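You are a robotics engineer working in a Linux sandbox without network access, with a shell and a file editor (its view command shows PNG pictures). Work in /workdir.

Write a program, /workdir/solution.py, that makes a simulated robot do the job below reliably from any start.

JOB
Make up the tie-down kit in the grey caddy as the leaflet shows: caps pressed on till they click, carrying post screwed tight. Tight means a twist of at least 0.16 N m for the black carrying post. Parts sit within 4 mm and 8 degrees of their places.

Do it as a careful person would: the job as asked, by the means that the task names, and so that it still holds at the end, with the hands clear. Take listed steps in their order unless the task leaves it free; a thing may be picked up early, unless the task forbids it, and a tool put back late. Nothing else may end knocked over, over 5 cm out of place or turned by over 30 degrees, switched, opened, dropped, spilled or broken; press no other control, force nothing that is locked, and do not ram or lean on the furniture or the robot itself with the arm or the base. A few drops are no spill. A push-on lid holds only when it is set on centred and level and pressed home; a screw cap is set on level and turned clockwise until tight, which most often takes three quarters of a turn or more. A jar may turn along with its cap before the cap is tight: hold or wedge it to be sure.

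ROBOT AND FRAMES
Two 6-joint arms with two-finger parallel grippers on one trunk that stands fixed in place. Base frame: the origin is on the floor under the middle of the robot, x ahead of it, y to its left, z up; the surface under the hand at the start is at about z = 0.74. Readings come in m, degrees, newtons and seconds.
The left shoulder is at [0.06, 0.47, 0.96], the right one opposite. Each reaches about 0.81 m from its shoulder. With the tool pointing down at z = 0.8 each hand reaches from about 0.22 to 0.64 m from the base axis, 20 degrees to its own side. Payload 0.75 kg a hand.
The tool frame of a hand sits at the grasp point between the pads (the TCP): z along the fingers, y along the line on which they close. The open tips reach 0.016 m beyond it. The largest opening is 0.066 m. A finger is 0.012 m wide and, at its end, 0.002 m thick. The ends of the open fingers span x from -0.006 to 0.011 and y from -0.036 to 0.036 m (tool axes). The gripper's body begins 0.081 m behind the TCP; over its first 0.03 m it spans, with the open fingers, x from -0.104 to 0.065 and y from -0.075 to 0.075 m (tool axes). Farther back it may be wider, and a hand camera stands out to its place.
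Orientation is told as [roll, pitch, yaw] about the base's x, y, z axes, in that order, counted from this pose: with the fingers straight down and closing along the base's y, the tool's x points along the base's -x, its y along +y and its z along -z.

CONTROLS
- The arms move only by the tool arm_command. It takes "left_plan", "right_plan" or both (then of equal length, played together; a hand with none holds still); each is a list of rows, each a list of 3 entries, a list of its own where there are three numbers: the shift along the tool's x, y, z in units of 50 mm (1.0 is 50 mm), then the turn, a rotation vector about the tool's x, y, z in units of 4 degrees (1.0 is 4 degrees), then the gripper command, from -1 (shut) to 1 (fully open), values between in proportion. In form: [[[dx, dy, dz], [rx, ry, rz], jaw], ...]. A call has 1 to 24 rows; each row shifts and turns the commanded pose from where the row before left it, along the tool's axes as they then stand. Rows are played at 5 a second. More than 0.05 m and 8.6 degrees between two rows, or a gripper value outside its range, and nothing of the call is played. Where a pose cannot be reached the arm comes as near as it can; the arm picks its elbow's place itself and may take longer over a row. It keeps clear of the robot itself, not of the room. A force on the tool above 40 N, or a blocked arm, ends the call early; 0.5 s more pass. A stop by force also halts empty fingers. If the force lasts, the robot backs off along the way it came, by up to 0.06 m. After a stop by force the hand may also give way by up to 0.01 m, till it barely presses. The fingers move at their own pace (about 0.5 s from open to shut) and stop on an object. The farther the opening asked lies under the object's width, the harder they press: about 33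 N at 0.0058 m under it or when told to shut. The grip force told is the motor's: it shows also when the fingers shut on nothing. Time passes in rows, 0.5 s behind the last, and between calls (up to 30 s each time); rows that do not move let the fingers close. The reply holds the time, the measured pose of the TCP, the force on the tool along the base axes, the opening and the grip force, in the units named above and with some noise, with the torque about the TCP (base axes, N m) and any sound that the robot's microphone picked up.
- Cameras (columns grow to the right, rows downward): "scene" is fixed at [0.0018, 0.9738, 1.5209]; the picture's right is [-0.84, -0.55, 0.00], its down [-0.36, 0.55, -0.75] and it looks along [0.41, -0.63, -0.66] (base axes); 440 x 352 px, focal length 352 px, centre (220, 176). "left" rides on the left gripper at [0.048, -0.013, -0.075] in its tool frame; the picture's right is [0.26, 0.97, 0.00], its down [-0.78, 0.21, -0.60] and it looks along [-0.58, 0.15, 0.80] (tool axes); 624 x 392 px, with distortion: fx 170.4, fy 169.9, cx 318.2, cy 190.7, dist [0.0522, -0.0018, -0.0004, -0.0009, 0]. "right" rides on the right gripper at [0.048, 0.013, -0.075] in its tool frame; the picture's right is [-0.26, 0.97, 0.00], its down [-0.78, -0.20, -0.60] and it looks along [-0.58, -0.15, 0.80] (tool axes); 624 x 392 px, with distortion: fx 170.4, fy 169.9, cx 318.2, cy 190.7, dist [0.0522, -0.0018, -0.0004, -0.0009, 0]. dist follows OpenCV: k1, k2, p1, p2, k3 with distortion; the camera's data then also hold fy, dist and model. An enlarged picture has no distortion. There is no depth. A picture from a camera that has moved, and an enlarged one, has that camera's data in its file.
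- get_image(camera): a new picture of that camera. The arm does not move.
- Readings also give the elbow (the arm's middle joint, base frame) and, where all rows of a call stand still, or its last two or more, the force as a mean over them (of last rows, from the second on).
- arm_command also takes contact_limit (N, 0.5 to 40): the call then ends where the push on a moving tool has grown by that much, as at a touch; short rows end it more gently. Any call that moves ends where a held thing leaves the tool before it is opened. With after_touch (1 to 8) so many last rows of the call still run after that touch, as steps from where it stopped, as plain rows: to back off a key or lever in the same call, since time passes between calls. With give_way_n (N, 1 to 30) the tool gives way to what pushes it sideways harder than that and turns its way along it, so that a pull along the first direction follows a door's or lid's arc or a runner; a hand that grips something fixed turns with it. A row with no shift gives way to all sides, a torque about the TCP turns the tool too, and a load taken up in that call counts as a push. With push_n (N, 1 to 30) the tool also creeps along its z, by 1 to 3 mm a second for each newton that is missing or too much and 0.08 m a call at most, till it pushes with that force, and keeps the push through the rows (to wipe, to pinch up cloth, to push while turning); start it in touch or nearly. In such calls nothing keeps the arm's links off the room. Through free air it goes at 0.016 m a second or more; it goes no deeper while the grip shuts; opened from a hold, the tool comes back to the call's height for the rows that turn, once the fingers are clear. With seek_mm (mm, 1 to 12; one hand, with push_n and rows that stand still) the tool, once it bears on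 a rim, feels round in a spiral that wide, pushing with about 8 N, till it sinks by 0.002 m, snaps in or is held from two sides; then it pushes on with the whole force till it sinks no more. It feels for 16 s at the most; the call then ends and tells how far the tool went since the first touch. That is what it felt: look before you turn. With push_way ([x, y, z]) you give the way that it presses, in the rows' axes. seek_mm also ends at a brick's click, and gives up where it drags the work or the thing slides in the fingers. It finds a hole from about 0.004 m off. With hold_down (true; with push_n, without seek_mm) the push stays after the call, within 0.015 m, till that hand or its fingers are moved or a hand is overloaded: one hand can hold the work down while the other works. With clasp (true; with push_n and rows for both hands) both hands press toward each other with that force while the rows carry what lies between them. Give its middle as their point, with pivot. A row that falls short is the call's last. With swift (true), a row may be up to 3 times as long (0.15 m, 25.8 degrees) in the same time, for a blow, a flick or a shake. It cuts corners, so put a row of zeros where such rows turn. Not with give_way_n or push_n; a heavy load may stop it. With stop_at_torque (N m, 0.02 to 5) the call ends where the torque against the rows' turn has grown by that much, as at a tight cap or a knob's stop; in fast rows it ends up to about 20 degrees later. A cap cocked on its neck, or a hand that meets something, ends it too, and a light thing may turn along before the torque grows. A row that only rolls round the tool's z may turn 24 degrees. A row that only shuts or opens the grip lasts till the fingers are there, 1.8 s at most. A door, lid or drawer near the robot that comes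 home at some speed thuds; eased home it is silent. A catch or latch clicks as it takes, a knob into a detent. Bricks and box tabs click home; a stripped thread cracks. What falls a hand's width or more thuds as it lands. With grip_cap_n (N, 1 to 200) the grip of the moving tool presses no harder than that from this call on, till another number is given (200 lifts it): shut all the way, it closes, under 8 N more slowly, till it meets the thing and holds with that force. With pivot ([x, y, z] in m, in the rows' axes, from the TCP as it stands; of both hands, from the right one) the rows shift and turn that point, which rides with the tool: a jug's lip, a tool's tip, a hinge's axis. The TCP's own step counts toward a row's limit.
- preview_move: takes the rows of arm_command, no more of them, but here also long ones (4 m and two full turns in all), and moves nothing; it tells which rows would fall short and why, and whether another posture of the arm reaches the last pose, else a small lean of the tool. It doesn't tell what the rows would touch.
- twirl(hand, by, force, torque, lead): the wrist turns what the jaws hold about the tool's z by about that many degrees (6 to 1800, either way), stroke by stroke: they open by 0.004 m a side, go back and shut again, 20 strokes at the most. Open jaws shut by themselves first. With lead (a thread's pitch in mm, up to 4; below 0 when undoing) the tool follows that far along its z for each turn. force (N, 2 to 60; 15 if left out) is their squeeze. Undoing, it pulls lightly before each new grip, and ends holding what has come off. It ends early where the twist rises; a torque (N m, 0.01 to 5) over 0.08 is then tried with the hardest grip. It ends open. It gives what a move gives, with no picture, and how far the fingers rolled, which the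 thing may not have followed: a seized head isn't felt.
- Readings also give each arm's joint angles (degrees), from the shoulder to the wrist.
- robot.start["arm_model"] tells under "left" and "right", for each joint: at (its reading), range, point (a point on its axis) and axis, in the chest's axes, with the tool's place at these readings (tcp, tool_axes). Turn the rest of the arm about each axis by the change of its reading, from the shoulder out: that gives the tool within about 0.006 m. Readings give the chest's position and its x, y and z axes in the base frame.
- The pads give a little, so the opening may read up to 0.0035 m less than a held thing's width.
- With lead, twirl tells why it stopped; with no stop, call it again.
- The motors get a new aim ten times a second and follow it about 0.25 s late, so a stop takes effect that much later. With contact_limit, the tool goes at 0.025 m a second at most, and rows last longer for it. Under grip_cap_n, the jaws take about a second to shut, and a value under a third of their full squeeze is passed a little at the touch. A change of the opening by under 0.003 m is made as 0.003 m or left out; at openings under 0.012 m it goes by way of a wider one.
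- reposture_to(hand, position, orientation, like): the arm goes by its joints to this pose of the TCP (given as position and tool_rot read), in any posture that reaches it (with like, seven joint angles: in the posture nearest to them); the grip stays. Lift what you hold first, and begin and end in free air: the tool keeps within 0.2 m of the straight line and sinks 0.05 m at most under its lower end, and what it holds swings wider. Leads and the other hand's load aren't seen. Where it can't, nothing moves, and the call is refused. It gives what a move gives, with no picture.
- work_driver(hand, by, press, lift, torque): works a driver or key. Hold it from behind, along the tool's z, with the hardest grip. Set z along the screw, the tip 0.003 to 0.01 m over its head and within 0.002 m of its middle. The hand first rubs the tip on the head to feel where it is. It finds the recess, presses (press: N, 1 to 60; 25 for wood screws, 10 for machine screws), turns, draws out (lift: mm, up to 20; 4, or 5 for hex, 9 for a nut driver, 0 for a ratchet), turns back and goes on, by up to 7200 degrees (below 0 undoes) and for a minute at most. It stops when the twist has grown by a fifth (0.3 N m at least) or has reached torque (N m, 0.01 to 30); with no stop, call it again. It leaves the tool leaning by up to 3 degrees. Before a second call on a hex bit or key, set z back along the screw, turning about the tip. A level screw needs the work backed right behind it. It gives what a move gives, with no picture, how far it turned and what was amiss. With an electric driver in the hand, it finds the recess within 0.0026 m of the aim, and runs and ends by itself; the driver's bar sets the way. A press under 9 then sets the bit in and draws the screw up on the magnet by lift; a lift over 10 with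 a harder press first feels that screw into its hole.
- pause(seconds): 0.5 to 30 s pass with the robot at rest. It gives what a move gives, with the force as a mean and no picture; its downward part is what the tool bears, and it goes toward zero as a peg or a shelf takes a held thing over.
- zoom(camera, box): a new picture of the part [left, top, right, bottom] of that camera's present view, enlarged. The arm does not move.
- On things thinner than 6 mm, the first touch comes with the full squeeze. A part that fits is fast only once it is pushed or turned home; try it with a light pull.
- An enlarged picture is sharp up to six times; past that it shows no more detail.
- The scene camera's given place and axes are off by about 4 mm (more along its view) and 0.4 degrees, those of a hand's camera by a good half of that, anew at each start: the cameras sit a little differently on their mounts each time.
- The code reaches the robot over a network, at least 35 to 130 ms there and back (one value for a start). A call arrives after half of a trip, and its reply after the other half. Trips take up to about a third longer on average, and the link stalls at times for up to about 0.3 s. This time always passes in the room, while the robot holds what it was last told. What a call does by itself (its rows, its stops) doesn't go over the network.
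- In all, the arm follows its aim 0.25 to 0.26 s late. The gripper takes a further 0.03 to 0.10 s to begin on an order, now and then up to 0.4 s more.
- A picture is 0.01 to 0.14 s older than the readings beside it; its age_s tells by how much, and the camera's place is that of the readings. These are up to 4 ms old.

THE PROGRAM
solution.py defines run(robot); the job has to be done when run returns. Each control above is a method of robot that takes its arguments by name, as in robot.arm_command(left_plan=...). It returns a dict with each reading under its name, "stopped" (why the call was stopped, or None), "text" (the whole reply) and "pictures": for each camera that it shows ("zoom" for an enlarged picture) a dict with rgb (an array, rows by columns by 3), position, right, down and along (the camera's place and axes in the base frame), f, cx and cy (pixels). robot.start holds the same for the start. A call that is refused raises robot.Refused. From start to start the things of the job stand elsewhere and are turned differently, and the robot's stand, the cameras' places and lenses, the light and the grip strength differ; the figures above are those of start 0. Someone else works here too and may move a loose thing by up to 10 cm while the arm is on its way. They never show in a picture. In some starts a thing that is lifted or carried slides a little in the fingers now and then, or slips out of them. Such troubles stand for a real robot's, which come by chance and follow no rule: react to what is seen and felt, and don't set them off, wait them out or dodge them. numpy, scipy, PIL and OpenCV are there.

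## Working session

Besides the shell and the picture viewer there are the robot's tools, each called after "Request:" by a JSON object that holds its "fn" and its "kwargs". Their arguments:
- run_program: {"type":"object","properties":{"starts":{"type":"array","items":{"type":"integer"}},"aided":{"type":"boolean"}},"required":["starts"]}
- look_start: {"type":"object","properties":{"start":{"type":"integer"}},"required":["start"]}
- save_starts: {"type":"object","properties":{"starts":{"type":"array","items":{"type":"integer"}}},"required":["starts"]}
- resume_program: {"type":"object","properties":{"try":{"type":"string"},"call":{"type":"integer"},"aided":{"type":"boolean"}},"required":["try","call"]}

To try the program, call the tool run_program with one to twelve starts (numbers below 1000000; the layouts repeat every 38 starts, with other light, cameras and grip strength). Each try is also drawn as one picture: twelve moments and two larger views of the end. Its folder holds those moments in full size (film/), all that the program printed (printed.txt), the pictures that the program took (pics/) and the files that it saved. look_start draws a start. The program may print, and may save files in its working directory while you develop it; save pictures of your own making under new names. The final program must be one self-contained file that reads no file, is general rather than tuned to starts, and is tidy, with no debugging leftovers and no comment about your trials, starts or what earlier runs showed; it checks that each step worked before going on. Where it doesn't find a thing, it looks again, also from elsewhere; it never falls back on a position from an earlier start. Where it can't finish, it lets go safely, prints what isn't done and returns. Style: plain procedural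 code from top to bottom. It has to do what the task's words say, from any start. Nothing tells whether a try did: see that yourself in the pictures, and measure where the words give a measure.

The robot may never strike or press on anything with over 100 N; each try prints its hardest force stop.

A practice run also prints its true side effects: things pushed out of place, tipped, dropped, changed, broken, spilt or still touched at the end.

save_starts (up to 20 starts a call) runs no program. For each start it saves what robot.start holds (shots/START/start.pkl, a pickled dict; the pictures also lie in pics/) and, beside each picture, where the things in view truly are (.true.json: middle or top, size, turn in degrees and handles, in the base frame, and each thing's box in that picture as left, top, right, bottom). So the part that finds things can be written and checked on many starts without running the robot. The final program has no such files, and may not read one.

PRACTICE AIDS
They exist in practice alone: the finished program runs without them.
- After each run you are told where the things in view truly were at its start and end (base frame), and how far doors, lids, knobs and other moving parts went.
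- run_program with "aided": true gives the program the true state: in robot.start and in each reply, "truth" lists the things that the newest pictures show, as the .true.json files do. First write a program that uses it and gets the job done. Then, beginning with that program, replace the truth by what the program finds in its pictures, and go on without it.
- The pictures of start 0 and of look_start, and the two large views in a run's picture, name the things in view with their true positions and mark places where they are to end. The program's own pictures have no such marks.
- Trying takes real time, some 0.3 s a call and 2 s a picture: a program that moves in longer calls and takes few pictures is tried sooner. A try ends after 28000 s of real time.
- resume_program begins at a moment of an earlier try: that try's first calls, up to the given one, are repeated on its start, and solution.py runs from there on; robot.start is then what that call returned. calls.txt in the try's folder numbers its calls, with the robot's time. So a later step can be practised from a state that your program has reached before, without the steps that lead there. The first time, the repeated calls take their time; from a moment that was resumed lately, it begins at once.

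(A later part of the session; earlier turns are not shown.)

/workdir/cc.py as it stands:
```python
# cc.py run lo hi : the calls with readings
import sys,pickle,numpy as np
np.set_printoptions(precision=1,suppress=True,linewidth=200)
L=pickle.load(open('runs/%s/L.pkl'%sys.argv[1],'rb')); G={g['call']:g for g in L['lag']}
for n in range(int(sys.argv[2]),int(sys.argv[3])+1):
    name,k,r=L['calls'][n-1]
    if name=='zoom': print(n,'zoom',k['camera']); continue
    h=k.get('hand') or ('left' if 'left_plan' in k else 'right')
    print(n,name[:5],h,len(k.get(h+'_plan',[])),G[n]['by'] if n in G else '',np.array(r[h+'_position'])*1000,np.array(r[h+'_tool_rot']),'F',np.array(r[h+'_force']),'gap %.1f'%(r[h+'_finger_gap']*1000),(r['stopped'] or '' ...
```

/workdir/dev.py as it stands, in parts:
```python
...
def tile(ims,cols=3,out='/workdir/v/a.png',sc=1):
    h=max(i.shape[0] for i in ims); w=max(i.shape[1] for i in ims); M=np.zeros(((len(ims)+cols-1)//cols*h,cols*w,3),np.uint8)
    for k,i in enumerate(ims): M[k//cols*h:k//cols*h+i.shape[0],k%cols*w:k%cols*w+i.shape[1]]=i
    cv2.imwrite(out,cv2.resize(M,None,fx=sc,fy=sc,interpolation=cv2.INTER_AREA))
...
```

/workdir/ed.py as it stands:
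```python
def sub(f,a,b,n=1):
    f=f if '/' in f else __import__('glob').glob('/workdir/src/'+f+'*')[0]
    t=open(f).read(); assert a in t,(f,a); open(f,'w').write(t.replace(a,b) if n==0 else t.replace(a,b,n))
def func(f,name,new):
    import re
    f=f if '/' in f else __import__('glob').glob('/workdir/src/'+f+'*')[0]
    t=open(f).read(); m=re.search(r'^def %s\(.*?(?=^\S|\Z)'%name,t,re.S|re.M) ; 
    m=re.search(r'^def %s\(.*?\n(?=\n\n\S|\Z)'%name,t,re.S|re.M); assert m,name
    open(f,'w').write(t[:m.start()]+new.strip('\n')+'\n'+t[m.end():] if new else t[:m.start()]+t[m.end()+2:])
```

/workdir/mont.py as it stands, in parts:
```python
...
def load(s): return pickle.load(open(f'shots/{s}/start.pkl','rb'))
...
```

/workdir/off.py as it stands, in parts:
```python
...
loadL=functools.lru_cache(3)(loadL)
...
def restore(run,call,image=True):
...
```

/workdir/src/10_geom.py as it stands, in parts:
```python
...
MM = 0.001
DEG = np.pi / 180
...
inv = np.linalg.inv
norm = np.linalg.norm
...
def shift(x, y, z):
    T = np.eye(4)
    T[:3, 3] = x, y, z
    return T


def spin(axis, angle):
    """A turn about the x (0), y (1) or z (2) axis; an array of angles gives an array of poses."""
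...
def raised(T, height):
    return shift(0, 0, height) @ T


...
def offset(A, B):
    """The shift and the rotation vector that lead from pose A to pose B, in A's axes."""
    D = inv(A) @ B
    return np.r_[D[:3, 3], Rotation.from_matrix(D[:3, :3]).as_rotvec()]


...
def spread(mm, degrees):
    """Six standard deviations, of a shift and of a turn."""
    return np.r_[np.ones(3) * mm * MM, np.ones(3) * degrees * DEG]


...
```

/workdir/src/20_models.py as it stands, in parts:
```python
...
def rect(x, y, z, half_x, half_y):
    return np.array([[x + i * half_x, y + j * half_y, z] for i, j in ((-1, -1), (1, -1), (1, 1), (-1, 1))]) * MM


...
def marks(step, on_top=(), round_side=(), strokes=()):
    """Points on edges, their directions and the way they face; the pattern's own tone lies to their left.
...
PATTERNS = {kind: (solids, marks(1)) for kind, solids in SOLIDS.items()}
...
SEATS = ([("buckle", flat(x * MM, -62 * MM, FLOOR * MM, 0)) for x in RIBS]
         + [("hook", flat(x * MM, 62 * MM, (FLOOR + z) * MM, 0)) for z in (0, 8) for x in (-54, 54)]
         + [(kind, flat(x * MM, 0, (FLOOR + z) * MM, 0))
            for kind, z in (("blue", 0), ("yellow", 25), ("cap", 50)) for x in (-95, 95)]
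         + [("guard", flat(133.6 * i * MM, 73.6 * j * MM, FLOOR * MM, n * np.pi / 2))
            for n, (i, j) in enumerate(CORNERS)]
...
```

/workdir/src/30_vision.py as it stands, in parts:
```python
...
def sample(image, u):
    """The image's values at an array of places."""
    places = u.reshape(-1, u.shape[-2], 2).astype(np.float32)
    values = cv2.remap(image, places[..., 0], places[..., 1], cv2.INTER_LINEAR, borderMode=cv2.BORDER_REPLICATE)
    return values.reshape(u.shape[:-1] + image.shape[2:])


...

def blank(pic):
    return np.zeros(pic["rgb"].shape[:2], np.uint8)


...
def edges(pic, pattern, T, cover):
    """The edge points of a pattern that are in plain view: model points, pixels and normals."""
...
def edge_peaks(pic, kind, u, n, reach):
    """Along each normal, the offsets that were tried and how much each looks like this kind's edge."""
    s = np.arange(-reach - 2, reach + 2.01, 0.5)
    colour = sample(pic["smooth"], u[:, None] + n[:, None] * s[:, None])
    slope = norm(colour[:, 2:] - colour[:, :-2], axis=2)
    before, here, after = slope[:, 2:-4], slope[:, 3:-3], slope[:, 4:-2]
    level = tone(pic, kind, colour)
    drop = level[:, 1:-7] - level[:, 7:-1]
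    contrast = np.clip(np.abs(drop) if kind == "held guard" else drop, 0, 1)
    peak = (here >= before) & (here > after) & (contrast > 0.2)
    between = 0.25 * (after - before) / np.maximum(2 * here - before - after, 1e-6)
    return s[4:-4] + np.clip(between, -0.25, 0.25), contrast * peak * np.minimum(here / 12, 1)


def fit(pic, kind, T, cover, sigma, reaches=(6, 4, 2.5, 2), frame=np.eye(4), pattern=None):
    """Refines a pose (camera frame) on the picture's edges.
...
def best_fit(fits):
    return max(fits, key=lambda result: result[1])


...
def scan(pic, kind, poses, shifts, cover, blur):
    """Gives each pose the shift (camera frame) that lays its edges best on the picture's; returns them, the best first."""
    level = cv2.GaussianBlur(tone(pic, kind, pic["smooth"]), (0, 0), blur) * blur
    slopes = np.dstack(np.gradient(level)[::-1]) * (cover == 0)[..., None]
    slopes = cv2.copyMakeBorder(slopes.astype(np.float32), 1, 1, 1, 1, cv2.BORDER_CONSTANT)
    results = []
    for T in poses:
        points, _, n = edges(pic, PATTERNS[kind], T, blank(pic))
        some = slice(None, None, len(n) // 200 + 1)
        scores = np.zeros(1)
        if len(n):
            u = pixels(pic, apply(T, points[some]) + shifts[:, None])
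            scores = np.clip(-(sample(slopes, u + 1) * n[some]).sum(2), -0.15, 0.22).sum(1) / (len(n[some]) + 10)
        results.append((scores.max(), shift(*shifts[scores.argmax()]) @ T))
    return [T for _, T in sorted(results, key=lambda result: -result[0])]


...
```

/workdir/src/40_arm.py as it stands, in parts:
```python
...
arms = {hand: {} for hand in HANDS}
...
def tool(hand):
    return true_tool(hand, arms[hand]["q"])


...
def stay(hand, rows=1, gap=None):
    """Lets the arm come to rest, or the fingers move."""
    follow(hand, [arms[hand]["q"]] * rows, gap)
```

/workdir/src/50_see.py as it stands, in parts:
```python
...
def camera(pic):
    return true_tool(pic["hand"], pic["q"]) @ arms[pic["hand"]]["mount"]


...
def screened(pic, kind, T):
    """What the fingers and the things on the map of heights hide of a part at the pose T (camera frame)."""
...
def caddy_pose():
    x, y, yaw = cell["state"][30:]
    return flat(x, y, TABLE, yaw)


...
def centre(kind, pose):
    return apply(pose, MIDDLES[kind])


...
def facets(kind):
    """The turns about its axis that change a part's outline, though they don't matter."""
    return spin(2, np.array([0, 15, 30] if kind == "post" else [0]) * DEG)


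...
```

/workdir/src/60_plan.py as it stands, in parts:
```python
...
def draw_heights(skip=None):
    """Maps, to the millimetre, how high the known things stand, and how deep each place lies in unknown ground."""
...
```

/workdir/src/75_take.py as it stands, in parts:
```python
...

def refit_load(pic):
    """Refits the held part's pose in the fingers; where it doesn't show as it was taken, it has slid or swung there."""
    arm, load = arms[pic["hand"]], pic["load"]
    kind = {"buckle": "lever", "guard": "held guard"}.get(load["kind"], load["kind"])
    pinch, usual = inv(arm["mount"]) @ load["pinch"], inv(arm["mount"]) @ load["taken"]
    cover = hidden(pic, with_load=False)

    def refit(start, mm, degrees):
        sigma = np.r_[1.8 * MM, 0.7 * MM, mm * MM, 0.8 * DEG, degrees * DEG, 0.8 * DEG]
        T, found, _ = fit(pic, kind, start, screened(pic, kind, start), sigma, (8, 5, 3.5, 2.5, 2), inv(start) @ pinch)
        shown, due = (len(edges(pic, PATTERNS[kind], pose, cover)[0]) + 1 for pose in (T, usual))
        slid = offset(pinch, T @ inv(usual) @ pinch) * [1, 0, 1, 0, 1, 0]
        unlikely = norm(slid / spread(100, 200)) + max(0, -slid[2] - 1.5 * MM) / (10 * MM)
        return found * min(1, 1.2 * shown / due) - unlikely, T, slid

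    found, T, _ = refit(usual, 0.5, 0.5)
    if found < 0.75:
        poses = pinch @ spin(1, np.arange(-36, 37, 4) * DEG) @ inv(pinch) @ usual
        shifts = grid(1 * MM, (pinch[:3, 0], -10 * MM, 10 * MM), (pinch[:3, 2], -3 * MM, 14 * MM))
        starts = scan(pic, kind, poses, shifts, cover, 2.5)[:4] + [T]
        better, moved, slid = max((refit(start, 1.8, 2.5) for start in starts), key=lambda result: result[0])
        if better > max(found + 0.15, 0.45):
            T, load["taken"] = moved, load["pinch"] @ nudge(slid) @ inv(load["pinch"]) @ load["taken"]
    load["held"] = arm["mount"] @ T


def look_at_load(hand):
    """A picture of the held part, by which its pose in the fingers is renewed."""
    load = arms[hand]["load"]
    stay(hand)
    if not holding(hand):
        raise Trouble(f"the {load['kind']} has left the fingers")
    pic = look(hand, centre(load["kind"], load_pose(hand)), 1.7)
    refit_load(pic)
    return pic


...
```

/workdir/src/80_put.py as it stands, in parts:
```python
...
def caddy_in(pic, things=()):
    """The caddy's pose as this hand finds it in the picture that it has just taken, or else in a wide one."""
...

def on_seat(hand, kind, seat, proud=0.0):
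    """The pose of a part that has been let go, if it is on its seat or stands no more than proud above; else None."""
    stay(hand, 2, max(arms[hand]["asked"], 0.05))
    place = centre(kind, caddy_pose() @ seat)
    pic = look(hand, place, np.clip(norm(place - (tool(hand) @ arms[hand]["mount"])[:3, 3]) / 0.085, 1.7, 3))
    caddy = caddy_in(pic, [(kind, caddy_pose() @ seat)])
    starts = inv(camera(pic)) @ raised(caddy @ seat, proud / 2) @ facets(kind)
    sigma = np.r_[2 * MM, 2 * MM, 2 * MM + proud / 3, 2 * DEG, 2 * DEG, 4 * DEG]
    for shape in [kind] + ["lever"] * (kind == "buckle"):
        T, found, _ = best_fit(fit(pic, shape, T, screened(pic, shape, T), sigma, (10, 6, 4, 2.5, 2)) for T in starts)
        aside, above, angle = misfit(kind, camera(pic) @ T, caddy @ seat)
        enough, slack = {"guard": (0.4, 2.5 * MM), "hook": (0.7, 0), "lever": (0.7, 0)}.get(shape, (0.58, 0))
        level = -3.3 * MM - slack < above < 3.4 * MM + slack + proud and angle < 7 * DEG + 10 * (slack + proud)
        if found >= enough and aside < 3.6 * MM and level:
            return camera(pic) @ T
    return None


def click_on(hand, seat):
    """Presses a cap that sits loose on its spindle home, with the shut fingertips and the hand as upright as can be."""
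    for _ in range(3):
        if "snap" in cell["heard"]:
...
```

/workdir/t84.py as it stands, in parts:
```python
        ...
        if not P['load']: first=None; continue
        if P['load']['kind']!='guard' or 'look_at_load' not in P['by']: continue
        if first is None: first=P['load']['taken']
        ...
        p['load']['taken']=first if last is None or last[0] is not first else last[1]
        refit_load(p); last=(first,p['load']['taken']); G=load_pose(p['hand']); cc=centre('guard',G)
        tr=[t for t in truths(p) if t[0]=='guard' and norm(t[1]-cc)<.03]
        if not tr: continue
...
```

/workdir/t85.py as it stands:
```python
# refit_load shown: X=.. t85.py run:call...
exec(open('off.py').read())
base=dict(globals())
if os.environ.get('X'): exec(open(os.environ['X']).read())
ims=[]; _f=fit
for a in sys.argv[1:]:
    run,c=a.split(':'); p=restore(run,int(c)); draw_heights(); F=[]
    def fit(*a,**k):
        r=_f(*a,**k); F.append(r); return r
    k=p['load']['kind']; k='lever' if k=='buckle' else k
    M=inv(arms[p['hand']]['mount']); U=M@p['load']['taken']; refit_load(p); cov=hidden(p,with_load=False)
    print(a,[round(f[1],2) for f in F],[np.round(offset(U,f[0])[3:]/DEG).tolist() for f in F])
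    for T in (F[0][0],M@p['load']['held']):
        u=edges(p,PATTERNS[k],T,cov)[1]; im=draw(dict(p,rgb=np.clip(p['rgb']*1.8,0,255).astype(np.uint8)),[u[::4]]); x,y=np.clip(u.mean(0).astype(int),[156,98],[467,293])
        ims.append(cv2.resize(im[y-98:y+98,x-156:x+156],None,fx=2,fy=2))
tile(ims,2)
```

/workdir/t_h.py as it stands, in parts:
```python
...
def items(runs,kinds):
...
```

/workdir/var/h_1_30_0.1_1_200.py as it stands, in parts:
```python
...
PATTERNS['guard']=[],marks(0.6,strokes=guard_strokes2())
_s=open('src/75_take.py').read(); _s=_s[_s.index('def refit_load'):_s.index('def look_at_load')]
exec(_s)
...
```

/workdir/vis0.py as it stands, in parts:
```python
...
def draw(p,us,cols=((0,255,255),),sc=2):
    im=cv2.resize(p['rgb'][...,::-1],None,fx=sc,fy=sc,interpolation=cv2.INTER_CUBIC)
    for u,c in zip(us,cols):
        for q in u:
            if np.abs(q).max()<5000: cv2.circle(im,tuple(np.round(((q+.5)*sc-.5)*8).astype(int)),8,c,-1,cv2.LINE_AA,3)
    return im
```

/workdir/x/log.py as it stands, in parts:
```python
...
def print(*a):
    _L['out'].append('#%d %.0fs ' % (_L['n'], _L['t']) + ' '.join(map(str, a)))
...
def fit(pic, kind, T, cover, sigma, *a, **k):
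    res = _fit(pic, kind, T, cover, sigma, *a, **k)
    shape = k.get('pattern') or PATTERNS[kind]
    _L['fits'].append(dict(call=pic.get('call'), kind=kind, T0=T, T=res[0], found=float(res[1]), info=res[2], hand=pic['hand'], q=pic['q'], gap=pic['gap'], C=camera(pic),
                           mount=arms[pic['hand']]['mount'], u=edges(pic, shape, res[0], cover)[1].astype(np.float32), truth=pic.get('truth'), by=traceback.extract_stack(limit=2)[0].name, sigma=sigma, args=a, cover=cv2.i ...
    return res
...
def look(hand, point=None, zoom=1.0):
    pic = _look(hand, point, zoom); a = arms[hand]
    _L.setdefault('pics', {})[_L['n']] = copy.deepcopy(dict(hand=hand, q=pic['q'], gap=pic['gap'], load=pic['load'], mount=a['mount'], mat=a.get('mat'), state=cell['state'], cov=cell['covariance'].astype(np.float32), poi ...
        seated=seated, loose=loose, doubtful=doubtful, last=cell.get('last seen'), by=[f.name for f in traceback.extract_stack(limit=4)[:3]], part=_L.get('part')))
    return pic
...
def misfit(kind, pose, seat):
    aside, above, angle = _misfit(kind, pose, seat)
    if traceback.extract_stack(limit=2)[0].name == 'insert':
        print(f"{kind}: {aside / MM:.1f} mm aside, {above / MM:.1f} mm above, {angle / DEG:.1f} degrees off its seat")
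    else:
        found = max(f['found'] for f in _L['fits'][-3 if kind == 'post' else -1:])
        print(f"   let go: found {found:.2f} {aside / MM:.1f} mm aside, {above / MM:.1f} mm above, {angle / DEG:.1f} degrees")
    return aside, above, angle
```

View /workdir/v/a.png

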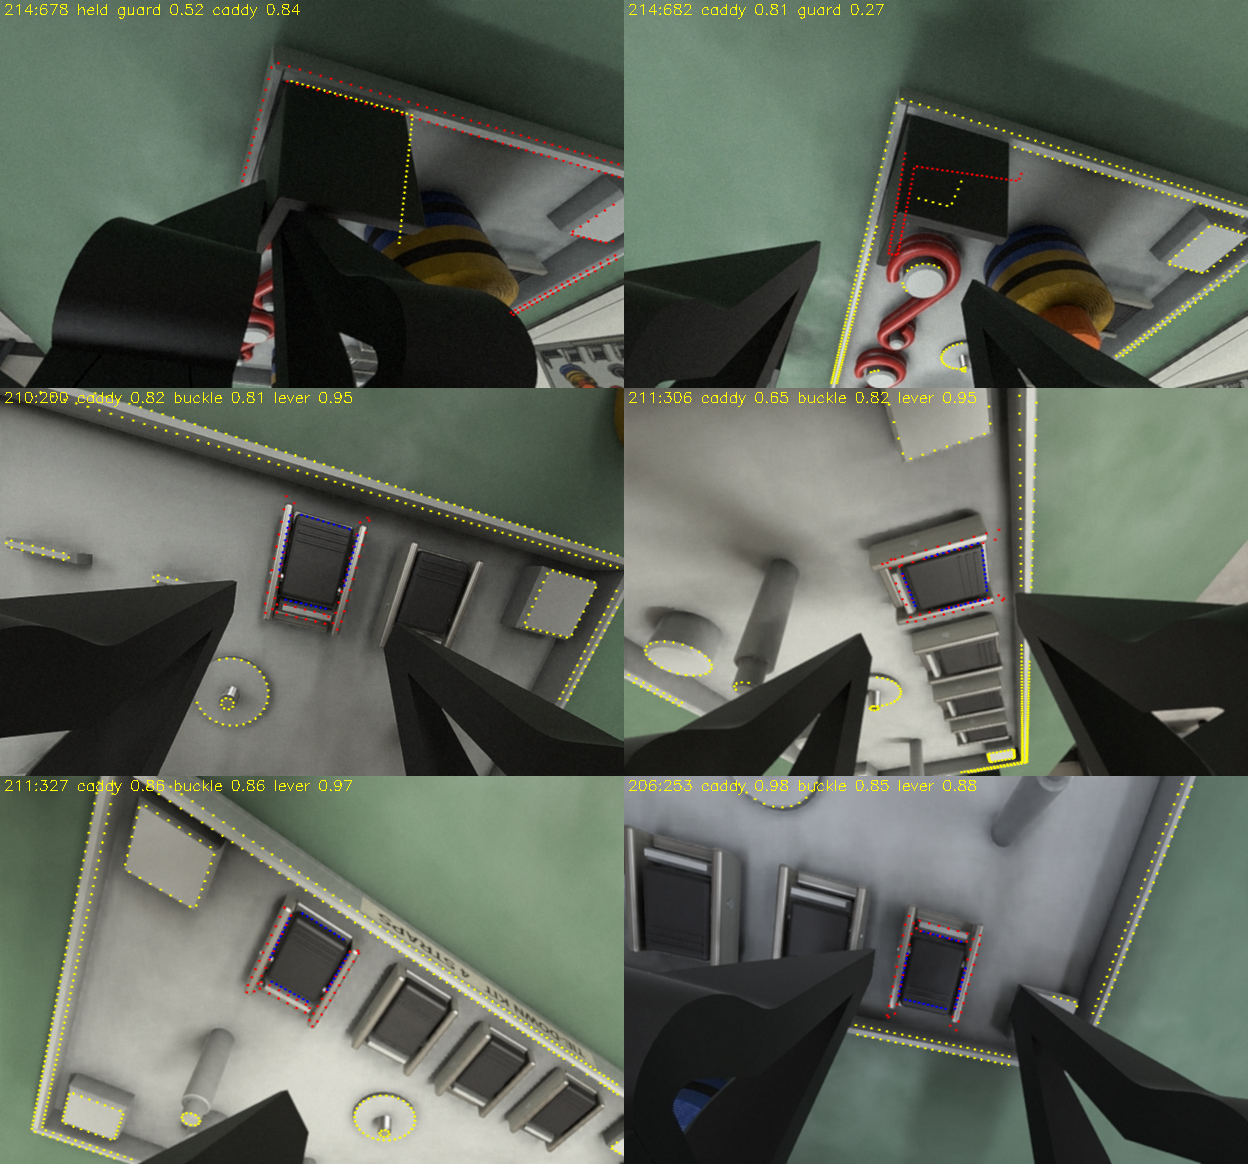

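```bash
cd /workdir; cat > t87.py <<'EOF'
# on_seat rules for buckles, with displaced seats as negatives
exec(open('off.py').read())
np.set_printoptions(precision=1,suppress=True,linewidth=200)
PATTERNS['bars']=[],marks(1.0,[rect(x,0,13.7,1.7,22.8) for x in (-15.1,15.1)])
_t=tone
def tone(pic,kind,rgb): return _t(pic,'buckle' if kind=='bars' else kind,rgb)
CASES={'ok':np.eye(4),'y+9':shift(0,9*MM,0),'y-9':shift(0,-9*MM,0),'z9':shift(0,0,-9*MM),'x8':shift(8*MM,0,0),'flip':spin(2,np.pi)@shift(0,0,0),
 'tilt':inv(shift(0,-23*MM,0)@spin(0,20*DEG)@shift(0,23*MM,0))}
R={}
for d in sorted(glob.glob('runs/'+sys.argv[1]+'*')):
    run=os.path.basename(d); L=loadL(run); k=0
    for c,P in L['pics'].items():
        if P['by'][-1]!='on_seat' or len(P['seated'])>3 or k>7 or (run,c)==('034_start205',383): continue
        k+=1; pic=restore(run,c); seat=SEATS[len(seated)][1]; draw_heights()
        F=[f for f in L['fits'] if f['call']==c and f['kind']=='caddy']
        if not F: continue
        caddy=camera(pic)@F[-1]['T']
        for name,D in CASES.items():
            T=inv(camera(pic))@caddy@seat@D; row=[]
            for kind,sz,st,reach in (('buckle',2,2,(10,6,4,2.5,2)),('lever',2,2,(10,6,4,2.5,2)),('lever',.4,.5,(10,6,4,2.5,2)),('bars',1,1,(10,6,4,2.5,2)),('lever',.4,.5,(7,4,3))):
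                T1,f,_=fit(pic,kind,T,screened(pic,kind,inv(camera(pic))@caddy@seat),np.r_[2*MM,2*MM,sz*MM,st*DEG,st*DEG,4*DEG],reach); dd=offset(T,T1)/spread(1,1); row.append([f,*dd[:3],norm(dd[3:])])
            R.setdefault(name,[]).append((run[9:]+':%d'%c,np.array(row)))
pickle.dump(R,open('/tmp/b_%s.pkl'%sys.argv[1],'wb'))
EOF
(ulimit -v 3000000; timeout 570 python3 t87.py 034) & (ulimit -v 3000000; timeout 570 python3 t87.py 035); wait
cat > t88.py <<'EOF'
import pickle,numpy as np
np.set_printoptions(precision=2,suppress=True,linewidth=200)
A,B=[pickle.load(open('/tmp/b_%s.pkl'%k,'rb')) for k in ('034','035')]
R={k:np.array([r[1] for r in A[k]+B[k]]) for k in A}; names=[r[0] for r in A['ok']+B['ok']]
print(len(names))
for v in range(5): print(v,*[np.percentile(R['ok'][:,v],q,0) for q in (0,3,50,97,100)])
def rule(X,v,f,a,z): return (X[:,v,0]>=f)&(np.hypot(X[:,v,1],X[:,v,2])<a)&(abs(X[:,v,3])<z)&(X[:,v,4]<7)
rules={'old':lambda X:rule(X,0,.58,3.6,3.4),'either':lambda X:rule(X,0,.58,3.6,3.4)|rule(X,1,.7,3.6,3.4),
 'flat':lambda X:rule(X,2,.7,4.5,3.4),'flat.6':lambda X:rule(X,2,.6,4.5,3.4),'flat2':lambda X:rule(X,4,.7,4.5,3.4),'b|flat':lambda X:rule(X,0,.58,3.6,3.4)|rule(X,2,.7,4.5,3.4),'bars':lambda X:rule(X,3,.7,4.5,3.4),
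 'wide':lambda X:rule(X,0,.66,6,4.5),'bars&flat':lambda X:rule(X,3,.6,5,3.4)&rule(X,2,.55,5,3.4),'wide&flat':lambda X:rule(X,0,.6,6,4.5)&rule(X,2,.55,5,3.4)}
for n,r in rules.items(): print('%10s'%n,' '.join('%s %d'%(k,r(X).sum()) for k,X in R.items()),[names[i] for i in np.flatnonzero(~r(R['ok']))][:6])
EOF
python3 t88.py
```

```text
91
0 [ 0.67 -1.49 -5.72 -3.88  0.13] [ 0.69 -0.99 -4.36 -2.34  0.27] [ 0.83  0.24 -0.36 -0.96  0.88] [ 0.94  1.43  1.29 -0.1   2.48] [0.96 1.83 1.83 0.1  3.52]
1 [ 0.72 -2.08 -2.05  0.    0.31] [ 0.75 -1.38 -1.7   0.56  0.58] [ 0.95  0.51 -0.11  3.72  1.79] [1.   2.9  3.03 8.07 6.34] [1.   5.47 3.42 8.91 7.19]
2 [ 0.6  -1.28 -1.17 -0.09  0.01] [ 0.68 -1.1  -0.84  0.03  0.08] [0.81 0.27 0.59 0.29 0.31] [1.   1.3  3.24 0.69 0.9 ] [1.   1.39 3.27 0.78 1.45]
3 [ 0.64 -1.29 -2.3  -2.89  0.05] [ 0.75 -1.01 -1.87 -1.82  0.16] [ 0.89  0.27  0.17 -0.89  0.57] [ 0.97  1.35  1.5  -0.24  1.23] [0.99 1.47 1.85 0.01 1.96]
4 [ 0.5  -1.33 -1.53 -0.01  0.05] [ 0.59 -1.02 -1.12  0.08  0.1 ] [0.8  0.28 0.34 0.29 0.33] [1.   1.33 3.26 0.75 0.81] [1.   1.4  3.3  0.87 1.41]
       old ok 79 y+9 40 y-9 70 z9 3 x8 0 flip 89 tilt 12 ['198:232', '198:253', '198:274', '198:295', '198:316', '198:337']
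    either ok 87 y+9 45 y-9 70 z9 3 x8 0 flip 90 tilt 12 ['205:353', '210:200', '211:327', '211:360']
      flat ok 86 y+9 22 y-9 1 z9 1 x8 0 flip 22 tilt 6 ['195:208', '200:202', '206:155', '211:360', '213:209']
    flat.6 ok 91 y+9 31 y-9 8 z9 9 x8 4 flip 29 tilt 17 []
     flat2 ok 82 y+9 23 y-9 0 z9 3 x8 0 flip 17 tilt 4 ['192:204', '195:182', '200:202', '201:283', '206:179', '209:181']
    b|flat ok 90 y+9 47 y-9 70 z9 4 x8 0 flip 89 tilt 17 ['211:360']
      bars ok 90 y+9 43 y-9 68 z9 16 x8 0 flip 90 tilt 10 ['211:278']
      wide ok 91 y+9 30 y-9 40 z9 14 x8 0 flip 90 tilt 22 []
 bars&flat ok 91 y+9 47 y-9 7 z9 8 x8 0 flip 34 tilt 17 []
 wide&flat ok 91 y+9 40 y-9 10 z9 5 x8 0 flip 34 tilt 17 []
```

```bash
cd /workdir; cat >> t88.py <<'EOF'
print()
for a,b in ((0,2),(3,2),(0,1),(3,1)):
    def val(X): return np.where((np.hypot(X[:,a,1],X[:,a,2])<6)&(abs(X[:,a,3])<4.5)&(X[:,a,4]<7)&(np.hypot(X[:,b,1],X[:,b,2])<(4.5 if b==2 else 6)),X[:,a,0]+X[:,b,0],0)
    v=np.sort(val(R['ok'])); print(a,b,v[:6])
    for th in (1.3,1.4,1.5): print('    ',th,' '.join('%s %d'%(k,(val(X)>th).sum()) for k,X in R.items()))
EOF
python3 t88.py | tail -16
```

```text
0 2 [1.36 1.42 1.42 1.43 1.46 1.48]
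     1.3 ok 91 y+9 28 y-9 11 z9 6 x8 0 flip 42 tilt 14
     1.4 ok 90 y+9 10 y-9 5 z9 3 x8 0 flip 29 tilt 7
     1.5 ok 82 y+9 0 y-9 1 z9 1 x8 0 flip 12 tilt 2
3 2 [1.41 1.43 1.47 1.48 1.51 1.51]
     1.3 ok 91 y+9 34 y-9 11 z9 11 x8 0 flip 65 tilt 13
     1.4 ok 91 y+9 20 y-9 7 z9 4 x8 0 flip 41 tilt 9
     1.5 ok 87 y+9 2 y-9 3 z9 2 x8 0 flip 29 tilt 6
0 1 [1.43 1.46 1.53 1.53 1.53 1.54]
     1.3 ok 91 y+9 34 y-9 11 z9 14 x8 0 flip 48 tilt 34
     1.4 ok 91 y+9 15 y-9 5 z9 14 x8 0 flip 35 tilt 29
     1.5 ok 89 y+9 2 y-9 1 z9 10 x8 0 flip 17 tilt 24
3 1 [1.51 1.51 1.52 1.58 1.59 1.6 ]
     1.3 ok 91 y+9 43 y-9 12 z9 25 x8 0 flip 68 tilt 64
     1.4 ok 91 y+9 27 y-9 7 z9 24 x8 0 flip 47 tilt 50
     1.5 ok 91 y+9 9 y-9 3 z9 20 x8 0 flip 35 tilt 37
```

```bash
cd /workdir; cat > /tmp/e5.py <<'EOF'
from ed import *
func('80','on_seat','''
def on_seat(hand, kind, seat, proud=0.0):
    """The pose of a part that has been let go, if it is on its seat or stands no more than proud above; else None.

    A rib looks like a buckle's cross-bar, so a buckle is placed lengthwise by its dark lever.
    """
    stay(hand, 2, max(arms[hand]["asked"], 0.05))
    place = centre(kind, caddy_pose() @ seat)
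    pic = look(hand, place, np.clip(norm(place - (tool(hand) @ arms[hand]["mount"])[:3, 3]) / 0.085, 1.7, 3))
    caddy = caddy_in(pic, [(kind, caddy_pose() @ seat)])
    starts = inv(camera(pic)) @ raised(caddy @ seat, proud / 2) @ facets(kind)
    sigma, reaches = np.r_[2 * MM, 2 * MM, 2 * MM + proud / 3, 2 * DEG, 2 * DEG, 4 * DEG], (10, 6, 4, 2.5, 2)
    T, found, _ = best_fit(fit(pic, kind, start, screened(pic, kind, start), sigma, reaches) for start in starts)
    if kind == "buckle":
        lever, share, _ = fit(pic, "lever", starts[0], screened(pic, "lever", starts[0]), sigma / [1, 1, 5, 4, 4, 1], reaches)
        T, found = T @ shift(0, offset(T, lever)[1], 0), (found + share) / 2
    aside, above, angle = misfit(kind, camera(pic) @ T, caddy @ seat)
    enough, slack = {"buckle": (0.64, 1.3 * MM), "hook": (0.7, 0), "guard": (0.4, 2.7 * MM)}.get(kind, (0.58, 0))
    level = -3.3 * MM - slack < above < 3.4 * MM + slack + proud and angle < 7 * DEG + 10 * (slack + proud)
    return camera(pic) @ T if found > enough and aside < 4.4 * MM and level else None
''')
sub('x/log.py',"[-3 if kind == 'post' else -1:]","[{'post': -3, 'buckle': -2}.get(kind, -1):]")
sub('t85.py',"k='lever' if k=='buckle' else k","k={'buckle':'lever','guard':'held guard'}.get(k,k)") if 0 else None
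EOF
PYTHONPATH=. python3 /tmp/e5.py; sed -i "s/k='lever' if k=='buckle' else k/k={'buckle':'lever','guard':'held guard'}.get(k,k)/" t85.py; rm -f v/a.png; python3 t85.py 035_start214:669 035_start214:678 | sed 's/np.float32//g'
```

```text
035_start214:669 [(0.88)] [[1.0, -0.0, 0.0]]
035_start214:678 [(0.25), (0.52), (0.45), (0.37), (0.33), (0.42)] [[1.0, 0.0, -1.0], [1.0, -36.0, 1.0], [1.0, 16.0, 1.0], [0.0, 9.0, 0.0], [1.0, -4.0, 0.0], [2.0, -5.0, 0.0]]
```

View /workdir/v/a.png

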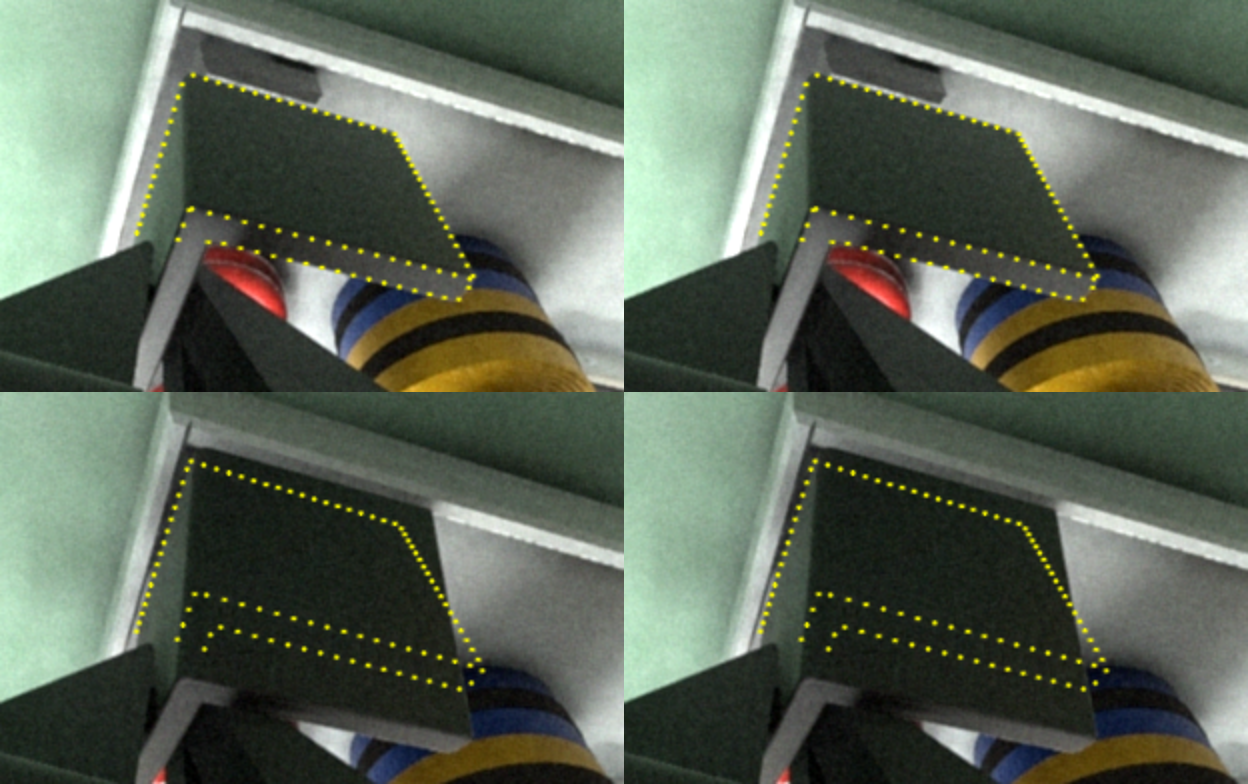

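```bash
cd /workdir; cat > /tmp/e6.py <<'EOF'
from ed import *
sub('30','''def blank(pic):''','''def as_edge(kind, drop):
    """How much a drop of the tone speaks for an edge. A held guard's glossy faces may be lighter or darker."""
    return np.abs(drop) if kind == "held guard" else drop


def blank(pic):''')
sub('30','''    drop = level[:, 1:-7] - level[:, 7:-1]
    contrast = np.clip(np.abs(drop) if kind == "held guard" else drop, 0, 1)
''','''    contrast = np.clip(as_edge(kind, level[:, 1:-7] - level[:, 7:-1]), 0, 1)
''')
sub('30','''            scores = np.clip(-(sample(slopes, u + 1) * n[some]).sum(2), -0.15, 0.22).sum(1) / (len(n[some]) + 10)
''','''            drops = -(sample(slopes, u + 1) * n[some]).sum(2)
            scores = np.clip(as_edge(kind, drops), -0.15, 0.22).sum(1) / (len(n[some]) + 10)
''')
EOF
PYTHONPATH=. python3 /tmp/e6.py; (ulimit -v 3000000; timeout 570 python3 t84.py - | cut -c1-330)& rm -f v/a.png; python3 t85.py 035_start214:678 035_start214:802| sed 's/np.float32//g'; wait
```

```text
035_start214:678 [(0.25), (0.51), (0.45), (0.37), (0.27), (0.42)] [[1.0, 0.0, -1.0], [1.0, -36.0, 1.0], [1.0, 16.0, 1.0], [0.0, 9.0, 0.0], [1.0, 24.0, 1.0], [2.0, -5.0, 0.0]]
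035_start214:802 [(0.94)] [[-0.0, -1.0, -0.0]]
- 231 lean err median 0.6 p90 1.5 z sd 1.1 4 199:839 0/4 | 203:681 0/5 | 214:678 2/16 | 214:1274 84/89
```

View /workdir/v/a.png

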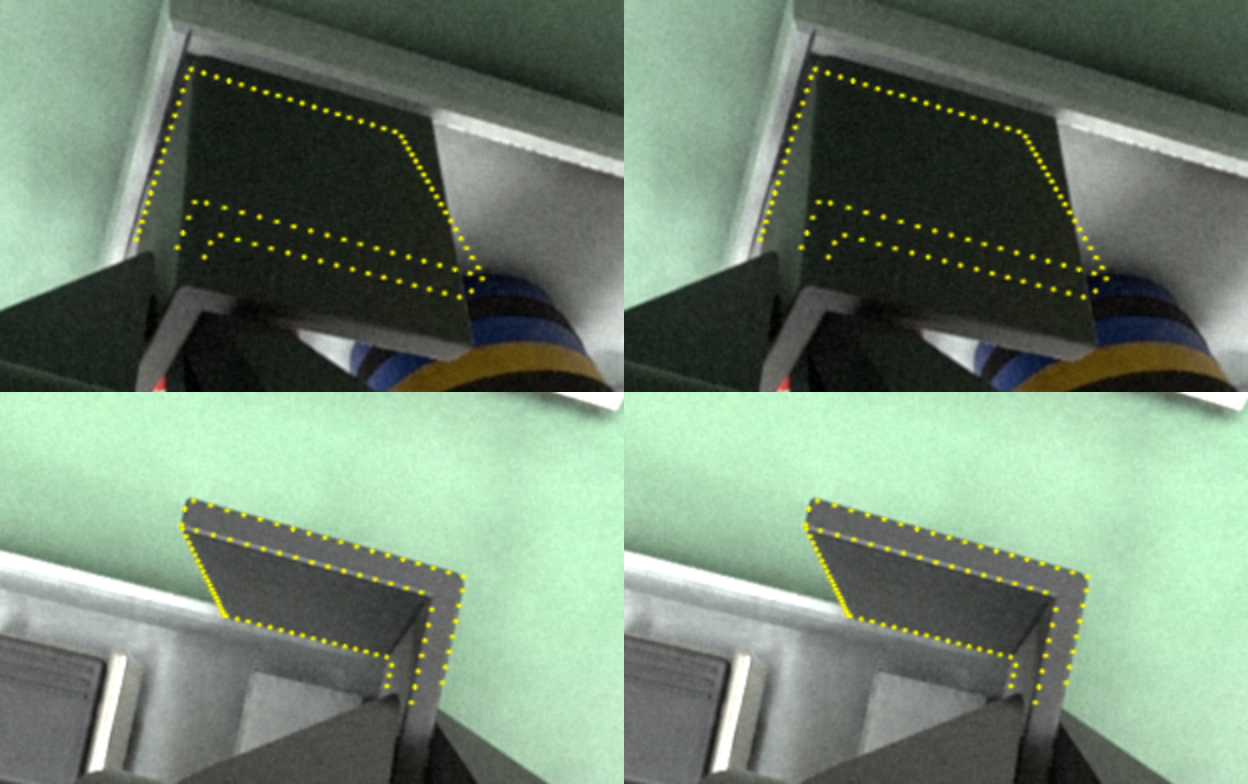

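```bash
cd /workdir; cat > /tmp/q.py <<'EOF'
exec(open('off.py').read())
np.set_printoptions(precision=1,suppress=True,linewidth=200)
p=restore('035_start214',678); draw_heights(); arm=arms['left']; load=p['load']; kind='held guard'
pinch, usual = inv(arm["mount"]) @ load["pinch"], inv(arm["mount"]) @ load["taken"]
R=[]
for a in (8,12,16,20,24):
  for dx in range(-12,13,3):
    for dz in range(-9,4,3):
        S=pinch@shift(dx*MM,0,dz*MM)@spin(1,a*DEG)@inv(pinch)@usual
        sigma = np.r_[1.8 * MM, 0.7 * MM, 1.8 * MM, 0.8 * DEG, 2.5 * DEG, 0.8 * DEG]
        T,f,_=fit(p,kind,S,screened(p,kind,S),sigma,(8,5,3.5,2.5,2),inv(S)@pinch); R.append((f,offset(pinch, T @ inv(usual) @ pinch)/spread(1,1),T))
R.sort(key=lambda r:-r[0])
for r in R[:5]: print(round(r[0],2),r[1])
tile([draw(dict(p,rgb=np.clip(p['rgb']*1.8,0,255).astype(np.uint8)),[edges(p,PATTERNS[kind],R[0][2],screened(p,kind,R[0][2]))[1][::4]])],1)
EOF
rm -f v/a.png; python3 /tmp/q.py
```

```text
0.9 [-2.  -0.5 -1.5  1.3 17.2 -0.3]
0.89 [-2.1 -0.4 -1.4  1.3 17.3 -0.3]
0.89 [-2.1 -0.4 -1.3  1.3 17.3 -0.4]
0.89 [-2.1 -0.4 -1.3  1.4 17.3 -0.4]
0.89 [-2.1 -0.4 -1.3  1.3 17.3 -0.3]
```

View /workdir/v/a.png

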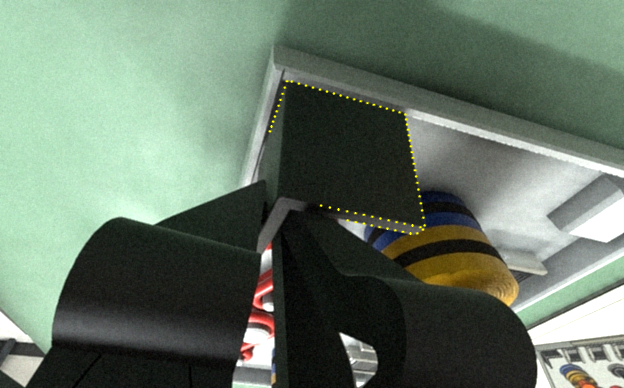

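```bash
cd /workdir; sed -i "s/'guard' or 'look/KIND or 'look/; s/centre('guard',G)/centre(KIND,G)/; s/t\[0\]=='guard'/t[0]==KIND/; s/^S=\[\]/S=[]; KIND=os.environ.get('K','guard')/" t84.py
cat > var/s.py <<'EOF'
_s=open('src/75_take.py').read(); _s=_s[_s.index('def refit_load'):_s.index('def look_at_load')]
exec(_s.replace("[:4] + [T]","[:4] + scan(pic, kind, poses, shifts / 4, cover, 2.5)[:3] + [T]"))
EOF
(ulimit -v 3000000; timeout 570 python3 t84.py var/s.py | cut -c1-330; K=hook timeout 570 python3 t84.py - var/s.py | cut -c1-430)& (ulimit -v 3000000; K=buckle timeout 570 python3 t84.py - var/s.py | cut -c1-430); wait; python3 cc.py 035_start209 786 860 | cut -c1-190 | awk 'NR<14 || NR>28 && NR<42'
```

```text
var/s.py 231 lean err median 0.6 p90 1.4 z sd 1.1 3 199:839 0/4 | 203:681 0/5 | 214:1274 84/89
- 177 lean err median 0.7 p90 3.2 z sd 0.9 16 192:170 5/1 | 196:276 0/5 | 196:291 1/5 | 196:294 0/5 | 196:300 0/4 | 196:304 0/4 | 196:309 1/5 | 196:312 0/5 | 197:279 8/0 | 198:155 4/0 | 199:289 1/6 | 200:190 10/0 | 200:193 0/10 | 200:198 1/11 | 211:373 13/2 | 212:156 7/1
var/s.py 177 lean err median 0.7 p90 3.9 z sd 0.9 21 192:170 5/1 | 196:276 0/5 | 196:291 1/5 | 196:294 0/5 | 196:300 0/4 | 196:304 0/4 | 196:309 1/5 | 196:312 0/5 | 197:279 9/0 | 198:155 4/0 | 199:289 1/6 | 200:190 10/0 | 200:193 0/10 | 200:198 1/11 | 200:218 9/0 | 201:251 6/2 | 201:254 6/2 | 201:258 7/1 | 211:373 13/2 | 212:156 7/1 | 213:151 6/0
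- 223 lean err median 0.4 p90 0.8 z sd 3.8 6 208:470 8/0 | 208:480 7/0 | 212:342 1/5 | 212:348 0/5 | 212:422 2/6 | 213:443 1/7
var/s.py 223 lean err median 0.4 p90 0.8 z sd 3.8 6 208:470 8/0 | 208:480 7/0 | 212:342 1/5 | 212:348 0/5 | 212:422 2/6 | 213:443 1/7
786 arm_c left 1  [480.9 184.7 866.5] [ 12.3 -17.1 -62.4] F [-10.4   6.9   8.1] gap 38.4  
787 arm_c left 1  [481.  184.7 866.5] [ 12.7 -16.7 -64.1] F [-11.4   7.6   9. ] gap 38.6  
788 arm_c left 1  [481.  184.6 866.6] [ 13.2 -16.4 -65.6] F [-10.9   7.9   8.4] gap 38.6  
789 arm_c left 1  [481.1 184.6 866.7] [ 13.5 -16.1 -67.1] F [-10.5   6.9   8.3] gap 38.6  
790 arm_c left 1  [481.1 184.5 866.7] [ 13.9 -15.7 -68.6] F [-9.5  4.8  9.2] gap 38.6  
791 arm_c left 1  [481.1 184.4 866.9] [ 14.7 -15.1 -71.1] F [-11.5   6.8  13. ] gap 38.2  
792 arm_c left 24  [478.7 181.9 874.3] [  21.5   -0.2 -115.7] F [-0.5  0.9  2.3] gap 0.0 stopped in row 15 (left hand): the held  
793 arm_c left 1  [479.3 181.4 874.5] [  21.8    0.2 -116.7] F [-1.5  1.6  2. ] gap 0.0  
794 arm_c left 1  [479.7 181.2 874.5] [  21.9    0.8 -118.2] F [-5.2  2.6  2.5] gap 0.0  
795 arm_c left 1  [480.6 180.7 874.3] [  22.1    1.1 -119. ] F [-6.9  4.5  5.9] gap 0.0  
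796 arm_c left 1  [481.8 179.6 874.4] [  22.2    1.7 -120.6] F [-8.1  5.1  5.9] gap 0.0  
797 arm_c left 1  [482.1 179.4 874.2] [  22.2    2.3 -122.2] F [-7.6  5.2  7. ] gap 0.0  
798 arm_c left 1  [482.6 179.1 874. ] [  22.3    2.9 -123.7] F [-7.   3.6  7.9] gap 0.0  
814 repos left 0  [486.1 174.5 874.4] [  12.5   20.1 -174.4] F [-2.8  1.4  8.1] gap 0.0  
815 arm_c left 2 screw_on [486.2 172.8 875.1] [  12.5   20.1 -174.7] F [ 0.2 -0.2  3.8] gap 52.1  [-0.1  0.1 -0.3 -0.1  0.2  0.3]
816 arm_c left 24  [484.9 176.4 868.8] [-15.2 -17.   15.9] F [-3.3  1.5  0.9] gap 52.3  
817 arm_c left 14 screw_on [485.5 172.9 870.8] [-11.7  20.5 122. ] F [ 1.3 -3.   7.2] gap 52.3  [-0.1  0.3  0.4  0.2 -0.6  0.5]
818 arm_c left 2 screw_on [481.8 184.4 868.8] [-11.8  20.3 122.1] F [ 6.4 -4.7 -1.5] gap 52.3  [ 0.   0.  -0.3  0.4  0.4 -0.4]
819 arm_c left 3 screw_on [481.4 183.2 874.6] [-11.9  21.1 121.6] F [ 2.6 -2.7  0.5] gap 0.0  [ 0.  -0.8  0.3 -0.7 -0.3  0.9]
820 arm_c left 3 let_go [481.8 184.3 874. ] [-11.9  21.2 121.6] F [ 2.9 -2.2 -1.2] gap 44.1  [ 0.2 -0.   0.2 -0.1 -0.3  0.2]
821 arm_c left 7 let_go [482.3 184.5 914.8] [-12.   21.1 121.6] F [-0.2 -0.4 -4. ] gap 44.1  [ 0.  -0.  -0.2 -0.3  0.2  0.5]
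822 repos left 0  [482.3 184.6 913.3] [-12.   21.  121.6] F [-0.2  0.4  1.1] gap 44.1  
823 arm_c left 2 recover [481.7 185.1 912.2] [-11.8  20.7 121.7] F [-1.8  0.   1.1] gap 52.1  [ 0.   0.1 -0.  -0.1  0.3  0.1]
824 arm_c left 3 recover [481.5 185.9 933.6] [-12.   20.6 121.6] F [-1.  -0.1 -3.6] gap 52.1  [-0.  -0.2  0.   0.   0.2  0.2]
825 arm_c left 24  [461.6 200.8 923.7] [-11.2  -6.1  -4.3] F [-5.2  3.1 -1.2] gap 65.9  
826 arm_c left 13 look_near [454.  208.1 919.4] [  6.9  -2.2 -81.9] F [ 6.3 -3.7 -0.3] gap 65.9  [-0.   0.1 -0.1 -0.1 -0.1 -0. ]
```

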